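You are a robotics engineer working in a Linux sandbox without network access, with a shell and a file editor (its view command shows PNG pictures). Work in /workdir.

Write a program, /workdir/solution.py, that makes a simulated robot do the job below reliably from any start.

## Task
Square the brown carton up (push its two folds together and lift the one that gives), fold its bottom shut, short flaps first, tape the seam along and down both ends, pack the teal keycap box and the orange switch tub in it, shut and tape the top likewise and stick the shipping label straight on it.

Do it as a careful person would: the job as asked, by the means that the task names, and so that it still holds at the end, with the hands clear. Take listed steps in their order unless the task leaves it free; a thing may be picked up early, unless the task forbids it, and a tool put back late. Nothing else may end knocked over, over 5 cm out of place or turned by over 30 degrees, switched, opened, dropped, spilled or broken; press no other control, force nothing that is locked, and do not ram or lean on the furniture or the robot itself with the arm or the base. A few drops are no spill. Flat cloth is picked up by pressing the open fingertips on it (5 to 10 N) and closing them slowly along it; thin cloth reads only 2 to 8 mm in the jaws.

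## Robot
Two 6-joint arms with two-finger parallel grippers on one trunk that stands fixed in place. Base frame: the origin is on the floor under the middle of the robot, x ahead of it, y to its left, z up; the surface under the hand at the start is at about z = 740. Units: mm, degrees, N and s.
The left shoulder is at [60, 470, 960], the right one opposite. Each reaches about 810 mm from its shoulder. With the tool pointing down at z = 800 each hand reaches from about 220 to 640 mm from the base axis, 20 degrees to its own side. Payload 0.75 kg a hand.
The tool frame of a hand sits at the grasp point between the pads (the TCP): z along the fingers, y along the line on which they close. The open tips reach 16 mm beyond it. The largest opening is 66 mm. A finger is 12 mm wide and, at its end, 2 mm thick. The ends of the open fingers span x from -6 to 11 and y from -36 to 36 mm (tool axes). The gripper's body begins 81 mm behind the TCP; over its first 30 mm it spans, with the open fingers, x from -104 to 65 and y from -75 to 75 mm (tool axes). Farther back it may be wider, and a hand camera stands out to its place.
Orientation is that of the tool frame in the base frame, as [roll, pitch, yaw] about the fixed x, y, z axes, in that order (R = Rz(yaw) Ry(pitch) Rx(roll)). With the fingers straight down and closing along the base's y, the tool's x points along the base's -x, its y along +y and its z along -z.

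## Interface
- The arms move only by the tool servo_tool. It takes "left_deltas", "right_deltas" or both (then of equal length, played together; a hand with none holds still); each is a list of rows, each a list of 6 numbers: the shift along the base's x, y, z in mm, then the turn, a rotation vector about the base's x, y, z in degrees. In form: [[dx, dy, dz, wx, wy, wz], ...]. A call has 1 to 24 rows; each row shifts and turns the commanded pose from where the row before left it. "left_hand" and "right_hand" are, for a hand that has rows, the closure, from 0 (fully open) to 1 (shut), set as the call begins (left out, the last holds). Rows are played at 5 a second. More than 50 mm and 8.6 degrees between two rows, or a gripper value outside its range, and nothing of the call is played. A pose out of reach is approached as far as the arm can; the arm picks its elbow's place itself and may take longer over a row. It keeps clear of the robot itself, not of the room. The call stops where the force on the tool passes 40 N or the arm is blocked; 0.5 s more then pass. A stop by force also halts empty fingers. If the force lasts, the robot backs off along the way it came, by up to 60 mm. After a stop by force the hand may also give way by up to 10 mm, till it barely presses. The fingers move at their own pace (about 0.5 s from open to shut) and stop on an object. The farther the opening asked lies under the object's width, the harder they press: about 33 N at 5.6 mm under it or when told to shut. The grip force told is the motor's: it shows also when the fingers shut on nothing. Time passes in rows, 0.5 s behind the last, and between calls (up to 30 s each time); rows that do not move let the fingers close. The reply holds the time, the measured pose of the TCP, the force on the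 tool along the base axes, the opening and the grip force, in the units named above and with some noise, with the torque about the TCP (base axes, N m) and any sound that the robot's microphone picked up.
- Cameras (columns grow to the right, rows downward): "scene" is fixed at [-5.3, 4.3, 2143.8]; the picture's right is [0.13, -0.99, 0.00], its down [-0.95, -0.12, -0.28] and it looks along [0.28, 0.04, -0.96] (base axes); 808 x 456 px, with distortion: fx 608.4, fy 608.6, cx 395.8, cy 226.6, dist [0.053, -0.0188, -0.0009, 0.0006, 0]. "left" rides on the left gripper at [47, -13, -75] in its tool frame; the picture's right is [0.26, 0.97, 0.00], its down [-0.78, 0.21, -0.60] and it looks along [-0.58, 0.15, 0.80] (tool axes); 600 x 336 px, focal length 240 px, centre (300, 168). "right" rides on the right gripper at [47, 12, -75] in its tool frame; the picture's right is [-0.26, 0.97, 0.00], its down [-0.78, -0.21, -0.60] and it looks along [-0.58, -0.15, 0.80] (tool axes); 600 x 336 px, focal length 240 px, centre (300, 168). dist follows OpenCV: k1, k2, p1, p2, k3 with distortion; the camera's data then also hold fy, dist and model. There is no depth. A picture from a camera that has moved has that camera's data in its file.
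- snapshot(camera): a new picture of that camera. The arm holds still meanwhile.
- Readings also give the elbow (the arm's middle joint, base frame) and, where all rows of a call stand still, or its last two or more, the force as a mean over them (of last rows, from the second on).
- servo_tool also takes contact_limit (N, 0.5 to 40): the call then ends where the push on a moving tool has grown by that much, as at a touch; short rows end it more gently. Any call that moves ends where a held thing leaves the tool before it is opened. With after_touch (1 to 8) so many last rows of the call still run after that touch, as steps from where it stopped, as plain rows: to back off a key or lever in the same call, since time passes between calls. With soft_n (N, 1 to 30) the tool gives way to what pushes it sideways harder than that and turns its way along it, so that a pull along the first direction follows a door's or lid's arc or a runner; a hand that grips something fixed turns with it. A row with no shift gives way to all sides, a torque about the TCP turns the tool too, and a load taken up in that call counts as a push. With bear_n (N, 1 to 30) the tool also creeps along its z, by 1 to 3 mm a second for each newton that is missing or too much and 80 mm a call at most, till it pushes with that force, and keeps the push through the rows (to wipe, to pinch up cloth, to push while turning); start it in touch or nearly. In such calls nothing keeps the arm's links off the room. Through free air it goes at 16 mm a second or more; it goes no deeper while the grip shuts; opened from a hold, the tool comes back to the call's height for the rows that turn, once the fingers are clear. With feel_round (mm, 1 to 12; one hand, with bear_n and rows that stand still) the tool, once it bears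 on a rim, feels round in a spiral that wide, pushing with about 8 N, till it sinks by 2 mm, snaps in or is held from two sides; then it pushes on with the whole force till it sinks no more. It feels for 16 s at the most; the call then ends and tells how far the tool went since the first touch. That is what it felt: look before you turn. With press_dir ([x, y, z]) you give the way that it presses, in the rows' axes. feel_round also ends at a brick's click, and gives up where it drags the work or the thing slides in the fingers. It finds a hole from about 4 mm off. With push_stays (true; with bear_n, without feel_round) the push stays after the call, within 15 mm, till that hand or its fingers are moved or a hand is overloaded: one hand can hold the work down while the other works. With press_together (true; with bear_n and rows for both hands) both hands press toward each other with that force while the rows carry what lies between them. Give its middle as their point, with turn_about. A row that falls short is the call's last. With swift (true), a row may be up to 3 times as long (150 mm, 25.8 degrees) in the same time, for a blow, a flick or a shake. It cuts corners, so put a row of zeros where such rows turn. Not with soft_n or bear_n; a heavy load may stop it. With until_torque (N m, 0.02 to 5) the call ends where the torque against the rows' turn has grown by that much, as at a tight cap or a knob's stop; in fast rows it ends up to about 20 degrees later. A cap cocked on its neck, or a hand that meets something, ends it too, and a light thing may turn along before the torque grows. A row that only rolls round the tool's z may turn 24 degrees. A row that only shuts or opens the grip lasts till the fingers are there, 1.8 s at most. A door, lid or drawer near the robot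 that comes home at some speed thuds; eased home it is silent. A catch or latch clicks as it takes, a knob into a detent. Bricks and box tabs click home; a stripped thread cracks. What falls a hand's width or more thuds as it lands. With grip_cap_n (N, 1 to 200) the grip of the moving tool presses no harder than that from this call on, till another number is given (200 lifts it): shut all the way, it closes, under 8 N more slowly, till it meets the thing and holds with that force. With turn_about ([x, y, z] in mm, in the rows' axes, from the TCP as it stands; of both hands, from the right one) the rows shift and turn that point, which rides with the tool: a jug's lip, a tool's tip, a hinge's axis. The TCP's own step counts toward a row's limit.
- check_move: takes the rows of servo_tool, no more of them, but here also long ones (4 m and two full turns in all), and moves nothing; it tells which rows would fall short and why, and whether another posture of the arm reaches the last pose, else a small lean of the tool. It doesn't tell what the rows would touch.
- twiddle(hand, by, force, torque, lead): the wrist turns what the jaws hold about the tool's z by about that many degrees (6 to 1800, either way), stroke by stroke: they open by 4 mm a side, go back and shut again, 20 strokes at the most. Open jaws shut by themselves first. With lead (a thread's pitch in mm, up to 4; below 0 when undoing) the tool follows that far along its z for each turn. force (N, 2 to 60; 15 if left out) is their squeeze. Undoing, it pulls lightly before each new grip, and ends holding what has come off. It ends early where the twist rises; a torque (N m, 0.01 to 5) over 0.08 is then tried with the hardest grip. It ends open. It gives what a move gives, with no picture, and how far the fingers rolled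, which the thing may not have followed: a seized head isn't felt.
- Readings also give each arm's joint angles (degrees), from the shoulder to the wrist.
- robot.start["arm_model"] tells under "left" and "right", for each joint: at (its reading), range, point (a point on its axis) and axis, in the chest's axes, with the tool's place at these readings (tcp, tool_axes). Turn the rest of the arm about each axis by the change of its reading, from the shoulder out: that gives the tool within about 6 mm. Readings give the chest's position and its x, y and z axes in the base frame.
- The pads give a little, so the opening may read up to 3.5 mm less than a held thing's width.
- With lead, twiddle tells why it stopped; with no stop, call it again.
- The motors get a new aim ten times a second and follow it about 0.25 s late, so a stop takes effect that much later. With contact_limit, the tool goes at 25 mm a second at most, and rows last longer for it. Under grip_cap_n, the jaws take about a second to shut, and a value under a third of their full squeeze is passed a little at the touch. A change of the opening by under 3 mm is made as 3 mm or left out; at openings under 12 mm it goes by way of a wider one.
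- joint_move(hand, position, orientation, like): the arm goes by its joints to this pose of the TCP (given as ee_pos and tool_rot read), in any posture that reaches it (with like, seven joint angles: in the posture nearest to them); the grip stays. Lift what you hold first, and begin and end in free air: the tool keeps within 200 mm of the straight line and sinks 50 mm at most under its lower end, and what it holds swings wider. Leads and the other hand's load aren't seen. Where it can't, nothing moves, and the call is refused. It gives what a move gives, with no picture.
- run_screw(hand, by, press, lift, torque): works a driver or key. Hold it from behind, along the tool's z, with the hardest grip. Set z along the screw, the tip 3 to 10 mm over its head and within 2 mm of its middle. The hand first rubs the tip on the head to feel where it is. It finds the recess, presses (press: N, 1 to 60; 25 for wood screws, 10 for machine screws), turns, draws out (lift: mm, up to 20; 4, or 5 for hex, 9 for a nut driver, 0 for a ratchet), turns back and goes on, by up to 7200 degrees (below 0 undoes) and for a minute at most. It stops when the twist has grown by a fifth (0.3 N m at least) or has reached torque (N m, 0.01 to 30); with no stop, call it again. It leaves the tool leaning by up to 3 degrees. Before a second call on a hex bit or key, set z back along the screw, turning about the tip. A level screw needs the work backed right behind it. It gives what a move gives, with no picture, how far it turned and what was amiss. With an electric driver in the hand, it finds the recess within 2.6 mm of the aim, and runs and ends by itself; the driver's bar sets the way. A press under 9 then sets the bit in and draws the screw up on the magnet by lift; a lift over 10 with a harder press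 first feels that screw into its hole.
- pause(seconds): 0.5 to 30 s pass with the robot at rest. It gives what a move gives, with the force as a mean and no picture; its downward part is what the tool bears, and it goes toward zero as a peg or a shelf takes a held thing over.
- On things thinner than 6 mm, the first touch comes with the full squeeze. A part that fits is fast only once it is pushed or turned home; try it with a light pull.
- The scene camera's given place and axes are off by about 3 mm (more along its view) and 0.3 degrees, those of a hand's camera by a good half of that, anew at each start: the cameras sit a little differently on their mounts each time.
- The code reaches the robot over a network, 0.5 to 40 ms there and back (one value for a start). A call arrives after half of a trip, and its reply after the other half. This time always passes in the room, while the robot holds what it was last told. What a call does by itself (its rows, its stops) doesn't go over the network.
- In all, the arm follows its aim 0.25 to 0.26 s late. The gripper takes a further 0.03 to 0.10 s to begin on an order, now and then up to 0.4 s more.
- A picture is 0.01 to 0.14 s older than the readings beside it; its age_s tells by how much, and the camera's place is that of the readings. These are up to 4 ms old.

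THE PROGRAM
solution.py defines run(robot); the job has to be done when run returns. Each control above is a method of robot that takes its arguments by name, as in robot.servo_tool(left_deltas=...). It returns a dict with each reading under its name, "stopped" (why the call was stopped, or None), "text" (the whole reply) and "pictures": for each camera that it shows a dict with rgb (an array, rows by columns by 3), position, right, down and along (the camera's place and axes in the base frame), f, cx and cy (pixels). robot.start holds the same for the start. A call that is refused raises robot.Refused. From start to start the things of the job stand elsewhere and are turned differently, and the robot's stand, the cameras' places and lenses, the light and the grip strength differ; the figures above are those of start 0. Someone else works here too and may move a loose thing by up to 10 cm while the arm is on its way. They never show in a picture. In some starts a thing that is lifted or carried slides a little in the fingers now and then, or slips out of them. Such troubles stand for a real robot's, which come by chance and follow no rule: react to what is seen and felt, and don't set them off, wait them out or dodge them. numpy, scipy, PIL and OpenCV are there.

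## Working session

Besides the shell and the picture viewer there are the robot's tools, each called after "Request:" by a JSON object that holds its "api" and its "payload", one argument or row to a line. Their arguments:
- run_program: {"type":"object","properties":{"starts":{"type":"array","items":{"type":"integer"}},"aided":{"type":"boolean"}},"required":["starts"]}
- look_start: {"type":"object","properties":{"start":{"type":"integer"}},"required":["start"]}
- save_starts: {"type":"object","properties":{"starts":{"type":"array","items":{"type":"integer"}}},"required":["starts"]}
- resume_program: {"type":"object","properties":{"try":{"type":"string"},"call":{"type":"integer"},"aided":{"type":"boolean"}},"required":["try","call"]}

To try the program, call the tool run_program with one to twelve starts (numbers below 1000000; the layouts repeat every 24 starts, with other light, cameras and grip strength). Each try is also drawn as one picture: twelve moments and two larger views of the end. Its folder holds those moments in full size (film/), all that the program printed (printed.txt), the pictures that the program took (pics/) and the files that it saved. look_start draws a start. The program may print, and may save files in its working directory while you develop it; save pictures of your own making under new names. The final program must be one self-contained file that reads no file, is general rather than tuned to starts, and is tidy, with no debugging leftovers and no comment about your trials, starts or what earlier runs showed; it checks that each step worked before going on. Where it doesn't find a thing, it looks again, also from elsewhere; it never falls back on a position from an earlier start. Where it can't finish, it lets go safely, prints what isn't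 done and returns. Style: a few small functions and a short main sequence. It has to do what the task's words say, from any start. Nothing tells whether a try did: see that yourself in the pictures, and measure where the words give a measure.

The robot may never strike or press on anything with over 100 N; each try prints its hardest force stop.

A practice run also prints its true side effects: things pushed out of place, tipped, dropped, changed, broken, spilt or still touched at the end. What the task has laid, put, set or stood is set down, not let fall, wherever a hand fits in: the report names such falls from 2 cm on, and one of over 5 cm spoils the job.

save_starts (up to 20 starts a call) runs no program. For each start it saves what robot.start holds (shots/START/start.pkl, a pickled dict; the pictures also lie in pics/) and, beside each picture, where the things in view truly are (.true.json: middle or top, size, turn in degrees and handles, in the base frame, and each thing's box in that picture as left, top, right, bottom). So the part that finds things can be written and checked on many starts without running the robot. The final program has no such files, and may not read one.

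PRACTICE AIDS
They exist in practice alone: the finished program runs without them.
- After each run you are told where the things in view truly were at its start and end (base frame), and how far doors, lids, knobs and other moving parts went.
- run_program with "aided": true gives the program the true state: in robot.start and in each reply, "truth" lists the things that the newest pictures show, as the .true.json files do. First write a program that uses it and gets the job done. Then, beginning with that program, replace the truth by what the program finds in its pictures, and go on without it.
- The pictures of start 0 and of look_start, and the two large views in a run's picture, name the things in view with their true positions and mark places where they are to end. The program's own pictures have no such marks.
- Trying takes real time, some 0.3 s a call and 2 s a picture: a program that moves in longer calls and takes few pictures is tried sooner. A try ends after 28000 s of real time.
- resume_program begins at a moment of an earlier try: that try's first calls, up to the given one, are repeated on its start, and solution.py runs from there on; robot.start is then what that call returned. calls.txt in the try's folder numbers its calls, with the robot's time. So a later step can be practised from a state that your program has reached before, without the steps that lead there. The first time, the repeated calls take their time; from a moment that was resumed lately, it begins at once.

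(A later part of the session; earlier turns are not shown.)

View /workdir/v/a.png

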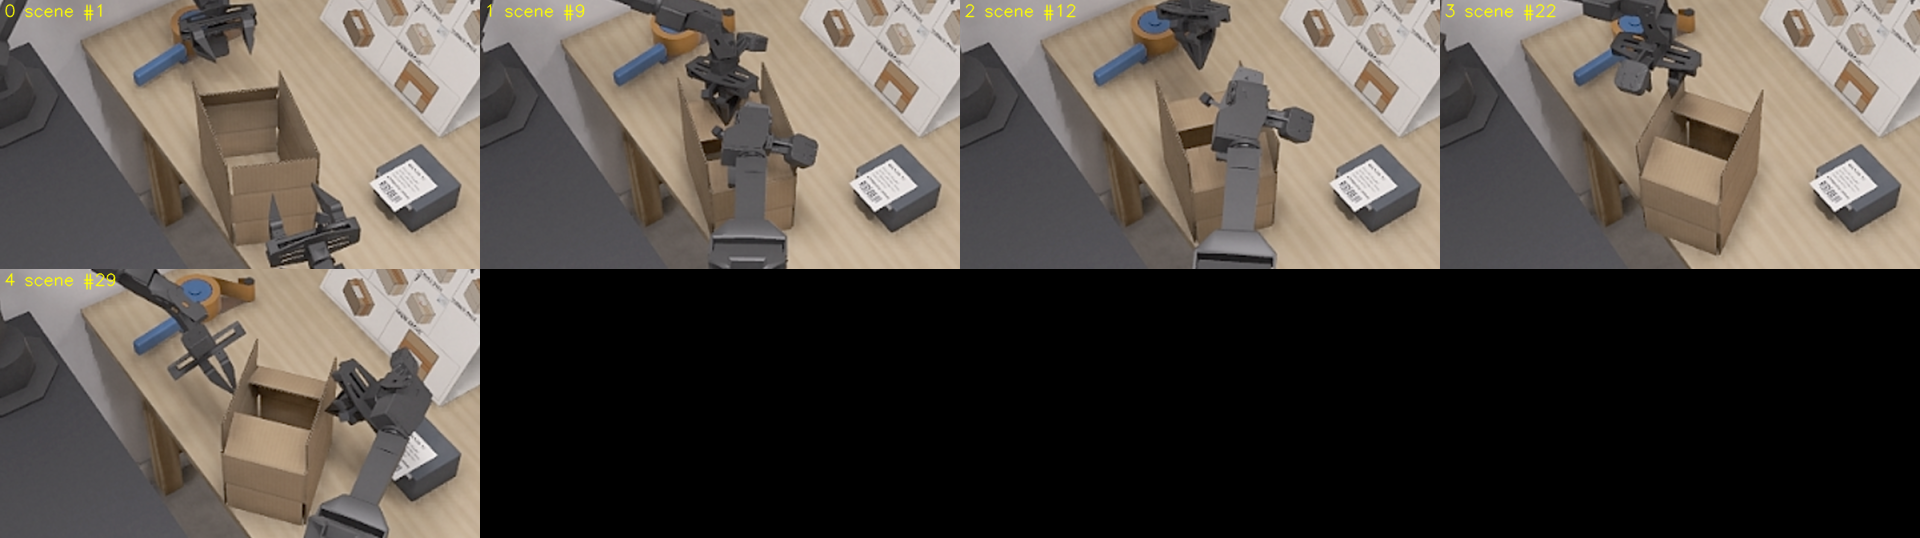

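```bash
cd /workdir; ls; ls ex src; cat src/a_geom.py src/b_arm.py
```

```text
an.py
ba0.pkl
ba0.py
ba1.py
ba13.pkl
ba3.pkl
boxfit.py
cal
ex
fr.py
fr2.py
fr3.py
kin.py
lay.py
lg.sh
lib0.py
m0.npy
m13.npy
m3.npy
mk.sh
mont.py
pics
post.sh
runs
sh.py
shots
solution.py
src
start0
t_blk.py
t_cal.py
t_h.py
t_k.py
v
ex:
e1.py
e2.py
e3.py
e4.py
e5.py
e6.py
fric.py
g1.py
g2.py
gunlook.py
h1.py
lib.py
lib2.py
lib3.py
lib4.py
sq1.py

src:
a_geom.py
b_arm.py
c_cam.py
d_plan.py
dev.py
import itertools

import cv2
import numpy as np
from scipy.optimize import least_squares, minimize
from scipy.spatial.transform import Rotation

TABLE = 740.0
UP = np.array([0.0, 0.0, 1.0])
SIDE = {"left": 1, "right": -1}
LIMITS = np.array([[-175, 175], [-104, 70], [2, 178], [-175, 175], [-105, 126], [-175, 175]])


class Failed(Exception):
    """A step did not work."""


# ---------------------------------------------------------------- geometry

def vec(*values):
    return np.array(values, float)


def unit(v):
    v = np.asarray(v, float)
    return v / np.linalg.norm(v)


def sin(degrees):
    return np.sin(np.radians(degrees))


def cos(degrees):
    return np.cos(np.radians(degrees))


def heading(v):
    return np.degrees(np.arctan2(v[1], v[0]))


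def wrap(degrees, period=360):
    return (degrees + period / 2) % period - period / 2


def rot_x(a):
    return np.array([[1, 0, 0], [0, cos(a), -sin(a)], [0, sin(a), cos(a)]])


def rot_y(a):
    return np.array([[cos(a), 0, sin(a)], [0, 1, 0], [-sin(a), 0, cos(a)]])


def rot_z(a):
    return np.array([[cos(a), -sin(a), 0], [sin(a), cos(a), 0], [0, 0, 1]])


def rot(vector):
    return Rotation.from_rotvec(np.array(vector, float), degrees=True).as_matrix()


def rotvec(matrix):
    return Rotation.from_matrix(matrix).as_rotvec(degrees=True)


def pose(position=(0, 0, 0), axes=np.eye(3)):
    T = np.eye(4)
    T[:3, :3], T[:3, 3] = axes, position
    return T


def inverse(T):
    return pose(-T[:3, :3].T @ T[:3, 3], T[:3, :3].T)


def apply(T, points):
    return np.asarray(points, float) @ T[:3, :3].T + T[:3, 3]


def shifted(T, by):
    return pose(T[:3, 3] + by, T[:3, :3])


def aim(along, closing):
    """Tool axes with the fingers along one direction and closing near another."""
    z = unit(along)
    x = unit(np.cross(closing, z))
    return np.stack([x, np.cross(z, x), z], 1)


def difference(a, b):
    """The row that leads from pose a to pose b."""
    return np.r_[b[:3, 3] - a[:3, 3], rotvec(b[:3, :3] @ a[:3, :3].T)]


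def stepped(T, row):
    return pose(T[:3, 3] + row[:3], rot(row[3:]) @ T[:3, :3])


# ---------------------------------------------------------------- the arms' kinematics

UPPER_ARM, FOREARM, HAND = vec(59.55, 0, 300), 300.0, 199.8


def shoulder(side):
    return vec(60, 470 * side, 960)


def chain(side, q):
    """Elbow, wrist and tool pose at the joint angles q."""
    R = rot_z(-side * q[0]) @ rot_y(q[1])
    elbow = shoulder(side) + R @ UPPER_ARM
    R = R @ rot_y(q[2])
    wrist = elbow + FOREARM * R[:, 2]
    R = R @ rot_z(-side * q[3]) @ rot_y(q[4]) @ rot_z(-side * q[5])
    return elbow, wrist, pose(wrist + HAND * R[:, 2], R)


def forward(side, q):
    return chain(side, q)[2]


def joints(side, T, flipped=False):
    """Joint angles for a tool pose, with the wrist bent the usual way or flipped."""
    w = T[:3, 3] - HAND * T[:3, 2] - shoulder(side)
    upper = np.linalg.norm(UPPER_ARM)
    d = min(np.linalg.norm(w), upper + FOREARM - 1e-3)
    lean = heading((w[2], np.hypot(w[0], w[1])))
    at_shoulder = np.degrees(np.arccos((upper ** 2 + d * d - FOREARM ** 2) / (2 * upper * d)))
    at_wrist = np.degrees(np.arccos((FOREARM ** 2 + d * d - upper ** 2) / (2 * FOREARM * d)))
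    q1 = lean - at_shoulder - heading(UPPER_ARM[::-2])
    M = (rot_z(heading(w)) @ rot_y(lean + at_wrist)).T @ T[:3, :3]
    bend = np.degrees(np.arccos(np.clip(M[2, 2], -1, 1)))
    q = vec(-side * heading(w), q1, lean + at_wrist - q1,
            -side * heading(M[:2, 2]), bend, -side * heading((-M[2, 0], M[2, 1])))
    return np.r_[q[:3], wrap(q[3] + 180), -bend, wrap(q[5] + 180)] if flipped else q


# ---------------------------------------------------------------- moving

SAG = vec(.8, .16, .165, .6, .3, 3.2)  # degrees that a joint yields per N m
PLAY = vec(.25, .08, .32, .22, .15, .28)  # degrees that friction holds a joint back
PLAY_BY_LOAD = vec(0, .08, .055, 0, .05, 0)


def room(side, T, flipped=False):
    """How many degrees the joints are from their ends, a stretched elbow and a straight wrist."""
    q = joints(side, T, flipped)
    return min((q - LIMITS[:, 0]).min(), (LIMITS[:, 1] - q).min(), q[2] - 16, abs(q[4]) - 12)


class Arm:
    """One arm: its readings, its calibration and what it was last told."""

    def __init__(self, name, reply):
        self.name, self.side = name, SIDE[name]
        self.offsets, self.mount = np.zeros(6), np.eye(4)
        self.trim, self.lean = np.zeros(6), np.zeros(6)
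        self.load, self.load_at = 0.0, np.zeros(3)  # the weight that it carries, and where in the tool's frame
        self.push, self.push_at = np.zeros(3), np.zeros(3)  # the force that it is to exert, and where
        self.read(reply)
        self.aim = self.q
        self.command = self.command_for(self.q)

    def read(self, reply):
        axes = Rotation.from_euler("xyz", reply[self.name + "_tool_rot"], degrees=True).as_matrix()
        self.reading = pose(reply[self.name + "_ee_pos"], axes)
        self.q = joints(self.side, self.reading, reply[self.name + "_joint angles"][5] < 0)
        self.force = np.array(reply[self.name + "_ft_force"])
        self.opening = reply[self.name + "_grip_width"]

    @property
    def pose(self):
        return forward(self.side, self.q + self.offsets)

    @property
    def target(self):
        return forward(self.side, self.aim + self.offsets)

    def torques(self, q):
        """The torques that the arm's weight, its load and its push put on the joints."""
        def work(angles):
            elbow, wrist, T = chain(self.side, angles)
            lifting = 7.6 * elbow[2] + 8.1 * wrist[2] + 4.4 * T[2, 3] + self.load * apply(T, self.load_at)[2]
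            return (lifting + self.push @ apply(T, self.push_at)) / 1000
        return np.array([work(q - turn) - work(q + turn) for turn in np.eye(6) / 2]) / np.radians(1)

    def command_for(self, q, push=None):
        """The pose to command so that the soft joints come to read q."""
        self.lean = np.clip(self.lean + (q - self.aim) / 0.3, -1, 1)
        self.aim, self.push = q, self.push if push is None else push
        torques = self.torques(q)
        play = PLAY + PLAY_BY_LOAD * np.abs(torques)
        return forward(self.side, q - SAG * torques + play * self.lean + self.trim)

    def leg(self, T, by_joints, flipped):
        """The joint readings on the way to the true pose T, as a function of the share that is done."""
        begin, near = self.target, self.aim + self.offsets
        flipped = flipped if by_joints else near[4] < 0
        if room(self.side, T, flipped) < 0:
            log(joints(self.side, T, flipped))  # DEV
            raise Failed(f"the {self.name} arm does not reach {T[:3, 3].round()}")
        if by_joints:
            end = joints(self.side, T, flipped)
            return lambda share: near + (end - near) * share - self.offsets
        row = difference(begin, T)
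        return lambda share: joints(self.side, stepped(begin, row * share), flipped) - self.offsets


class Rig:
    """Both arms. All poses given to it are true poses."""

    def __init__(self, robot):
        self.robot = robot
        self.left, self.right = Arm("left", robot.start), Arm("right", robot.start)
        self.arms = (self.left, self.right)
        self.scene_mount = np.eye(4)

    def wait(self, seconds):
        reply = self.robot.pause(seconds=seconds)
        for arm in self.arms:
            arm.read(reply)
        note(self, reply, {}, {})  # DEV

    def call(self, rows, grips=None, **options):
        for arm, arm_rows in rows.items():
            options[arm.name + "_deltas"] = np.round(arm_rows, 3).tolist()
        for arm, opening in (grips or {}).items():
            options[arm.name + "_hand"] = float(np.clip(1 - opening / 66, 0, 1))
        reply = self.robot.servo_tool(**options)
        stopped = reply["stopped"] or ("out of reach" if "out of reach" in reply["text"] else None)
        for arm in self.arms:
            arm.read(reply)
        for arm, arm_rows in rows.items():
            for row in arm_rows:
                arm.command = stepped(arm.command, row)
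        note(self, reply, rows, options)  # DEV
        for arm in rows if stopped else ():
            arm.command, arm.aim, arm.push = arm.reading, arm.q, np.zeros(3)
        return stopped

    def play(self, commands, grips=None, batch=24, **options):
        """Send lists of commanded poses, one pose a row. Returns why it stopped, if it did."""
        for first in range(0, len(next(iter(commands.values()))), batch):
            rows = {}
            for arm, poses in commands.items():
                part = [arm.command] + poses[first:first + batch]
                rows[arm] = [capped(difference(a, b)) for a, b in zip(part, part[1:])]
            stopped = self.call(rows, grips, **options)
            if stopped:
                return stopped
        return None

    def follow(self, paths, step=25.0, turn=5.0, grips=None, by_joints=False, flipped=False, **options):
        """Lead the arms through their lists of poses, in straight lines or by their joints.

        A pose may come paired with the force that the tool is to exert there."""
        commands = {arm: [] for arm in paths}
        for goals in zip(*paths.values()):
            goals = {arm: goal if isinstance(goal, tuple) else (goal, np.zeros(3)) for arm, goal in zip(paths, goals)}
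            legs = {arm: arm.leg(T, by_joints, flipped) for arm, (T, _) in goals.items()}
            count = max(max(rows_needed(arm.side, legs[arm], step, turn), int(np.linalg.norm(push - arm.push) / 3))
                        for arm, (_, push) in goals.items())
            for arm, (_, push) in goals.items():
                pushes = np.linspace(arm.push, push, count + 1)
                commands[arm] += [arm.command_for(legs[arm](i / count), pushes[i]) for i in range(1, count + 1)]
        return self.play(commands, grips, **options)

    def move(self, targets, **options):
        return self.follow({arm: [T] for arm, T in targets.items()}, **options)

    def settle(self, *arms, within=1.2, tries=3):
        """In free air, trim the commands until the tools are at their targets."""
        for _ in range(tries):
            commands = {}
            for arm in arms:
                if np.linalg.norm(difference(arm.pose, arm.target) * [1, 1, 1, 1.5, 1.5, 1.5]) > within:
                    error = arm.aim - arm.q
                    arm.lean = np.where(np.abs(error) > 0.08, np.sign(error), arm.lean)
                    arm.trim = np.clip(arm.trim + np.where(np.abs(error) > 0.08, error, 0), -1.2, 1.2)
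                    commands[arm] = [arm.command_for(arm.aim)]
            if not commands:
                return
            self.play(commands)

    def grip(self, openings, **options):
        """Set the fingers' openings (mm)."""
        self.call({arm: [np.zeros(6)] for arm in openings}, openings, **options)


def capped(row):
    return row / max(1, np.linalg.norm(row[:3]) / 49.5, np.linalg.norm(row[3:]) / 8.5)


def rows_needed(side, leg, step, turn):
    poses = [forward(side, leg(i / 6)) for i in range(7)]
    parts = np.array([difference(a, b) for a, b in zip(poses, poses[1:])])
    longest = max(np.linalg.norm(parts[:, :3], axis=1).max() / step,
                  np.linalg.norm(parts[:, 3:], axis=1).max() / turn)
    return max(1, int(np.ceil(6 * longest - 1e-6)))
```

```bash
cd /workdir; cat src/d_plan.py src/dev.py mk.sh lg.sh sh.py; cat ex/lib4.py ex/e6.py
```

```text
# ---------------------------------------------------------------- choosing how to hold the hand

TIP = vec(2.5, 0, 16)


def hand_spheres(arm, opening):
    """Spheres (x, y, z, radius) that cover the hand, but for its fingertips."""
    finger = [(7, 4, -6, 6), (11, 9, -24, 10), (16, 13, -44, 13), (10, 13, -62, 14)]
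    spheres = [(i * x, j * (y + opening / 2), z, r) for x, y, z, r in finger for i in (1, -1) for j in (1, -1)]
    spheres += [(x, y, -84, 15) for x in (-9, 9) for y in (-62, -31, 0, 31, 62)]
    spheres += [(30, -13 * arm.side, -85, 10), (51, -13 * arm.side, -82, 14), (-50, 0, -124, 14), (-80, 0, -122, 24),
                (-102, 0, -112, 24), (-12, 0, -120, 36), (0, 0, -160, 42), (0, 0, -200, 42)]
    return np.array(spheres, float)


def block(T, low, high):
    """An obstacle: the box between two corners in the frame T."""
    return T @ pose((vec(*low) + high) / 2), np.abs(vec(*high) - low) / 2


FURNITURE = [block(np.eye(4), (190, -900, 0), (1200, 900, TABLE)), block(np.eye(4), (-300, -900, 0), (175, 900, 835))]


def clearances(arm, opening, poses, blocks):
    """For each tool pose, the gap between the hand and the blocks; near the fingertips a small gap counts more."""
    spheres = hand_spheres(arm, opening)
    centres = np.einsum("nij,sj->nsi", poses[:, :3, :3], spheres[:, :3]) + poses[:, None, :3, 3]
    least = np.full(centres.shape[:2], np.inf)
    for T, half in blocks:
        out = np.abs(apply(inverse(T), centres)) - half
        least = np.minimum(least, np.linalg.norm(np.maximum(out, 0), axis=-1) + np.minimum(out.max(-1), 0))
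    return ((least - spheres[:, 3]) / np.clip((16 - spheres[:, 2]) / 90, 0, 1)).min(1)


def tip_at(point, axes, tip=TIP):
    return pose(point - axes @ tip, axes)


def leaning(tilts=range(10, 71, 10)):
    """Tool axes that lean every way and are rolled every way."""
    return [rot_z(way) @ rot_y(180 - tilt) @ rot_z(spin)
            for tilt in tilts for way in range(0, 360, 15) for spin in range(0, 360, 30)]


def best_poses(arm, choices, obstacles, opening=0):
    """Of several lists of tool poses, the one that keeps clearest of the joints' ends and of each pose's obstacles."""
    choices = np.array(choices)
    gaps = np.min([clearances(arm, opening, choices[:, i], blocks + FURNITURE) for i, blocks in enumerate(obstacles)], 0)
    best, best_score = None, -np.inf
    for n in np.argsort(-gaps):
        if min(gaps[n], 20) <= best_score:
            break
        q = np.array([joints(arm.side, T) for T in choices[n]])
        score = min(gaps[n], 20, *(room(arm.side, T) for T in choices[n])) - np.abs(q[:, 3:] - vec(0, 60, 0)).max(0).sum() / 60
        if score > best_score and np.abs(np.diff(q, axis=0)).max(initial=0) < 120:
            best, best_score = n, score
    log('plan', arm.name, round(best_score), 'gap', round(gaps[best]), joints(arm.side, choices[best, 0]).round(), choices[best, 0, :3, 2].round(2).tolist())  # DEV
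    return list(choices[best])


def best_axes(arm, points, obstacles, opening=0, tilts=range(10, 71, 10)):
    """The best tool axes for leading the fingertips through some points."""
    return best_poses(arm, [[tip_at(p, axes) for p in points] for axes in leaning(tilts)], obstacles, opening)[0][:3, :3]

import pickle, os
np.set_printoptions(suppress=True, linewidth=200, precision=1)
TRACE = []
def log(*a):
    with open('log.txt', 'a') as f: print(*a, file=f)
def carton_state(rep):
    T = {t['name']: t for t in rep.get('truth', [])}
    s = ''
    if 'brown carton' in T:
        t = T['brown carton']; s += 'C%s y%d t%d ' % (np.array(t['centre'], int), t['yaw'], t['tilt'])
    elif 'brown carton inside' in T: t = T['brown carton inside']; s += 'I%s y%d ' % (np.array(t['top'], int), t['yaw'])
    for n, t in T.items():
        if 'now' in t: s += ''.join(w[0] for w in n.split()[2:]) + '=%d ' % t['now']
    return s
NCALL = [0]
def note(rig, r, rows, options):
    s = '#%d t%.0f n%d ' % (NCALL[0], r['t'], len(next(iter(rows.values()), [])))
    for a in rows:
        s += '%s p%s e%s F%s w%.1f | ' % (a.name[0], a.pose[:3, 3].round(), difference(a.target, a.pose).round()+0, a.force.round()+0, a.opening)
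    extra = [l for l in r['text'].split('\n') if not l.startswith(('left', 'right', 'chest', 't:', 'truth', 'stops so far', 'stopped in row'))]
    if len(next(iter(rows.values()), [])) < 24 or r['stopped'] or extra: log(s, ('STOP ' + r['stopped'][:90]) if r['stopped'] else '', extra or '', carton_state(r))
    TRACE.append(dict(t=r['t'], rows={a.name: np.array(v) for a, v in rows.items()}, opt={k: v for k, v in options.items() if 'deltas' not in k},
        cmd={a.name: a.command for a in rig.arms}, read={a.name: a.reading for a in rig.arms}, pose={a.name: a.pose for a in rig.arms}, rep={k: v for k, v in r.items() if k != 'pictures'}))
PICS = []
def keep(rig, view):
    PICS.append(dict(cam=view.arm.name if view.arm else 'scene', rgb=view.rgb, pose=view.pose, focal=view.focal, centre=view.centre, dist=view.dist,
        tools={a.name: a.pose for a in rig.arms}, opening={a.name: a.opening for a in rig.arms}, truth=rig.robot.truth, call=NCALL[0], view=view))
    log('#%d snap' % NCALL[0], len(PICS) - 1, PICS[-1]['cam'], carton_state({'truth': rig.robot.truth or []}))
class Counting:
    def __init__(s, robot): s._r = robot; s.start = robot.start; s.Refused = robot.Refused; s.truth = robot.start.get('truth'); s.known = {t['name']: t for t in s.truth or []}
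    def __getattr__(s, name):
        f = getattr(s._r, name)
        def g(**kw):
            NCALL[0] += 1; r = f(**kw); s.truth = r.get('truth', s.truth); s.t = r.get('t', 0)
            s.known.update({t['name']: t for t in r.get('truth', [])})
            return r
        return g
def dump():
    for p in PICS: p['pose'] = p.pop('view').pose
    pickle.dump(dict(trace=TRACE, pics=PICS), open('dump.pkl', 'wb'))
def truth(rep): return {t['name']: t for t in rep['truth']}
START = int(os.getcwd().split('start')[-1]) if 'start' in os.getcwd() else -1
STATES = {}
def mark(rig, name, **extra):
    rig.wait(0.5); log('MARK', name, 'call', NCALL[0] + BASE[0])
    pickle.dump(dict(call=NCALL[0] + BASE[0], arms=[dict(a.__dict__) for a in rig.arms], scene=rig.scene_mount, known=rig.robot.known, extra=extra),
        open('/workdir/states/%d_%.2f.pkl' % (START, rig.robot.t), 'wb') if 0 else open('state_%d_%.2f.pkl' % (START, rig.robot.t), 'wb'))
BASE = [0]; X = {}
def devrig(robot):
    rig = Rig(robot)
    if robot.start['t'] > 0:
        import glob
        d = pickle.load(open(sorted(glob.glob('/workdir/runs/*/state_%d_%.2f.pkl' % (START, robot.start['t'])))[-1], 'rb'))
        for a, v in zip(rig.arms, d['arms']): a.__dict__.update(v)
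        rig.scene_mount = d['scene']; robot.known = d['known']; BASE[0] = d['call']; X.update(d['extra'])
        return rig
    pass; f = '/workdir/cal/%d.pkl' % START
    if not os.path.exists(f):
        calibrate(rig); pickle.dump(([(a.offsets, a.mount) for a in rig.arms], rig.scene_mount), open('cal.pkl', 'wb'))
    else:
        c, rig.scene_mount = pickle.load(open(f, 'rb'))
        for a, v in zip(rig.arms, c): a.offsets, a.mount = v
    log('cal', [(a.offsets.round(2).tolist(), a.mount[:3, 3]) for a in rig.arms])
    return rig
def camlook(arm, eye, at, right):
    sg = arm.side
    C = np.stack([unit([sg*.26,.97,0]), unit([-.78,sg*.21,-.6]), unit([-.58,sg*.15,.8])], 1)
    z = unit(np.array(at, float) - eye); x = unit(np.array(right) - z * (z @ right))
    u, _, vt = np.linalg.svd(np.stack([x, np.cross(z, x), z], 1) @ C.T); R = u @ vt
    return pose(np.array(eye, float) - R @ [47, -13 * sg, -75], R)
def tipat(p,R,tip=(2.5,0,16)): return pose(np.array(p,float)-R@tip,R)
def chk(arm,*Ts):
    for T in Ts:
        q=joints(arm.side,T)
        if (q<LIMITS[:,0]+6).any() or (q>LIMITS[:,1]-5).any() or q[2]<20: log('REACH',arm.name,q,T[:3,3])
def cframe(robot):
    t=robot.known['brown carton inside']; u=rot_z(t['yaw'])[:,0]; v=np.cross(UP,u); return vec(*t['top'][:2],TABLE)+40*v,u,v
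def run(robot):
    try: main(Counting(robot))
    except Failed as e: log('FAILED', e)
    finally: dump()
#!/bin/bash
# mk.sh experiment.py : build a development solution.py
cd /workdir; cat src/[a-d]_*.py src/dev.py ex/lib.py ex/lib2.py ex/lib3.py ex/lib4.py "$@" > solution.py; python3 -c "import solution"
#!/bin/bash
d=${RUN:-$(ls -d /workdir/runs/* | tail -1)}; cat $d/log.txt | sed -e 's/\. / /g; s/\.\]/]/g; s/  */ /g; s/\[ /[/g; s/ \]/]/g' -e 's/ [a-z]*f=-\?0\b//g' -e 's/ w6[56]\.[0-9]//g; s/ w0\.[0-9]//g; s/ [br]w=[0-9]*//g; s/ t[0-9]* n/ n/' | cut -c1-${W:-200}
# sh.py first last [cols scale] : montage of pictures of the latest run
from an import *
import os
if os.path.exists("v/a.png"): os.remove("v/a.png")
D=load(os.environ.get('RUN')); a=sys.argv[1:]
idx=eval('list(range(len(D["pics"])))[%s]'%a[0]) if ':' in a[0] else eval('[%s]'%a[0])
cols=int(a[1]) if len(a)>1 else 3; sc=float(a[2]) if len(a)>2 else 0.9
o=[]
for i in idx:
    p=D['pics'][i]; im=p['rgb'][...,::-1]
    if p['cam']=='scene':
        P=dict(f=p['focal'][0],cx=p['centre'][0],cy=p['centre'][1]); c=proj(P,p['pose'],vec(400,130,860)); k=P['f']/np.linalg.norm(p['pose'][:3,3]-[400,130,860])*float(os.environ.get('Z',1.5))
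        im=cv2.warpAffine(im,np.array([[k,0,c[0]-300*k],[0,k,c[1]-168*k]]),(600,336),flags=cv2.INTER_CUBIC|cv2.WARP_INVERSE_MAP)
    o.append((255*(im/255.)**.75).astype(np.uint8))
cv2.imwrite('v/a.png',mont(o,cols,sc,['%d %s #%d'%(i,D['pics'][i]['cam'],D['pics'][i]['call']) for i in idx]))
LENGTH,WIDTH,HEIGHT,FLAP=210,150,91,74
def stand_frame(robot,rim,az=35):
    t=robot.known['brown carton inside']; return pose((*t['top'][:2],TABLE+rim),rot_z(az+wrap(t['yaw']-az,180)))
def hinge(S,way,half): return S@pose(axes=rot_z(way))@pose((half-2,0,0))
def flap_block(H,width,angle): return block(H@pose(axes=rot_y(-angle)),(-2,-width/2,0),(2,width/2,FLAP))
def carton_blocks(S,short,long):
    out=[]
    for way,half,width,angle in ((0,105,146,short),(180,105,146,short),(90,75,210,long),(270,75,210,long)):
        H=hinge(S,way,half); out+=[block(H,(-2,-width/2,-170),(2,width/2,0)),flap_block(H,width,angle)]
    return out
def roll(rig,B,half,spin,turn,lift,E,squeeze=8):
    """B: frame between the hands, x from left to right"""
    way=[B]+[shifted(B,lift*UP)@pose(axes=rot_x(turn*k/6)) for k in range(7)]+[shifted(E,15*UP)]
    grip={}
    for a in rig.arms:
        opts=[hand(np.eye(4),(-a.side*half,0,0),(a.side,0,0),rot_x(spin+s)@UP) for s in (0,180)]
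        grip[a]=inverse(B)@best_poses(a,[[C@H for C in way+[E]] for H in opts],[[]]*10,66)[0]
    at=lambda C,gap,f=0:{a:(C@shifted(grip[a],(-a.side*gap,0,0)),force(C,a.side*f,0,0)) for a in rig.arms}
    rig.move(at(shifted(B,110*UP),45),by_joints=True,grips={a:66 for a in rig.arms}); rig.move(at(B,45))
    rig.move(at(B,0),step=8); rig.move(at(B,0,squeeze))
    rig.follow({a:[at(C,0,squeeze)[a] for C in way[1:]] for a in rig.arms},step=15,turn=6); look(rig)
    rig.move(at(shifted(E,-2*UP),0,squeeze),step=5); rig.move(at(E,6),step=5); rig.move(at(E,50),step=12); rig.move(at(shifted(E,100*UP),55)); look(rig)
def walls_frame(robot,rim,az):
    l,r=[vec(*robot.known['brown carton %s wall'%n]['centre']) for n in ('left','right')]; c=(l+r)/2
    return pose((*c[:2],TABLE+rim),rot_z(az+wrap(heading(l-r)-az,180)))
def swivel(rig,arm,S,G,way=90,depth=35):
    path=[stepped(S,difference(S,G)*k/4) for k in range(5)]
    opts=[hinge(np.eye(4),way,75)@pose((0,0,FLAP-depth),rot_x(t)@aim(-UP,(s,0,0))) for s in (1,-1) for t in (-20,0,20)]
    P=best_poses(arm,[[shifted(S@H,70*UP)]+[C@H for C in path] for H in opts],[[]]*6,50)
    rig.move({arm:P[0]},by_joints=True,grips={arm:50}); rig.move({arm:P[1]},step=15); rig.grip({arm:0})
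    rig.follow({arm:P[2:]},step=12); rig.grip({arm:40}); rig.move({arm:shifted(P[-1],70*UP)})
def fold(rig,S,long,until,radius=52,other=0):
    H={a:hinge(S,(90 if long else 0)+90-90*a.side,75 if long else 105) for a in rig.arms}
    def spot(a,axes,angle,off=4,z=0):
        return tip_at(apply(H[a]@pose(axes=rot_y(-angle)),(off,0,radius))+z*UP,rot(H[a][:3,1]*-.17*(angle-45))@axes)
    axes={}
    for a in rig.arms:
        key=(45,0,until); mid=block(H[a],(-400,-300,0),(-(73 if long else 103),300,400))
        axes[a]=best_poses(a,[[spot(a,x,k) for k in key]+[spot(a,x,0,30,50)] for x in leaning()],[carton_blocks(S,*((other,k) if long else (k,other)))+[mid] for k in key]+[[]])[0][:3,:3]
    at=lambda angle,off=4,z=0,f=0:{a:(spot(a,axes[a],angle,off,z),f*(H[a][:3,:3]@rot_y(-angle))[:,0]*-1) for a in rig.arms}
    rig.move(at(0,35,50),by_joints=True,grips={a:0 for a in rig.arms}); rig.move(at(0,30))
    rig.follow({a:[at(k,4,0,3*min(1,k/30))[a] for k in np.linspace(0,until,10)] for a in rig.arms},step=10,batch=5); look(rig)
    rig.move(at(80,25),step=10); rig.move(at(60,25,70)); look(rig)
def main(robot):
    rig=devrig(robot); L,R=rig.arms; look(rig)
    fold(rig,walls_frame(robot,166,80),False,125); mark(rig,'short')
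    park(rig,R); swivel(rig,L,walls_frame(robot,166,80),pose((400,60,906),rot_z(35))); look(rig); mark(rig,'turned')
    fold(rig,walls_frame(robot,166,35),True,90,other=80); mark(rig,'long')
```

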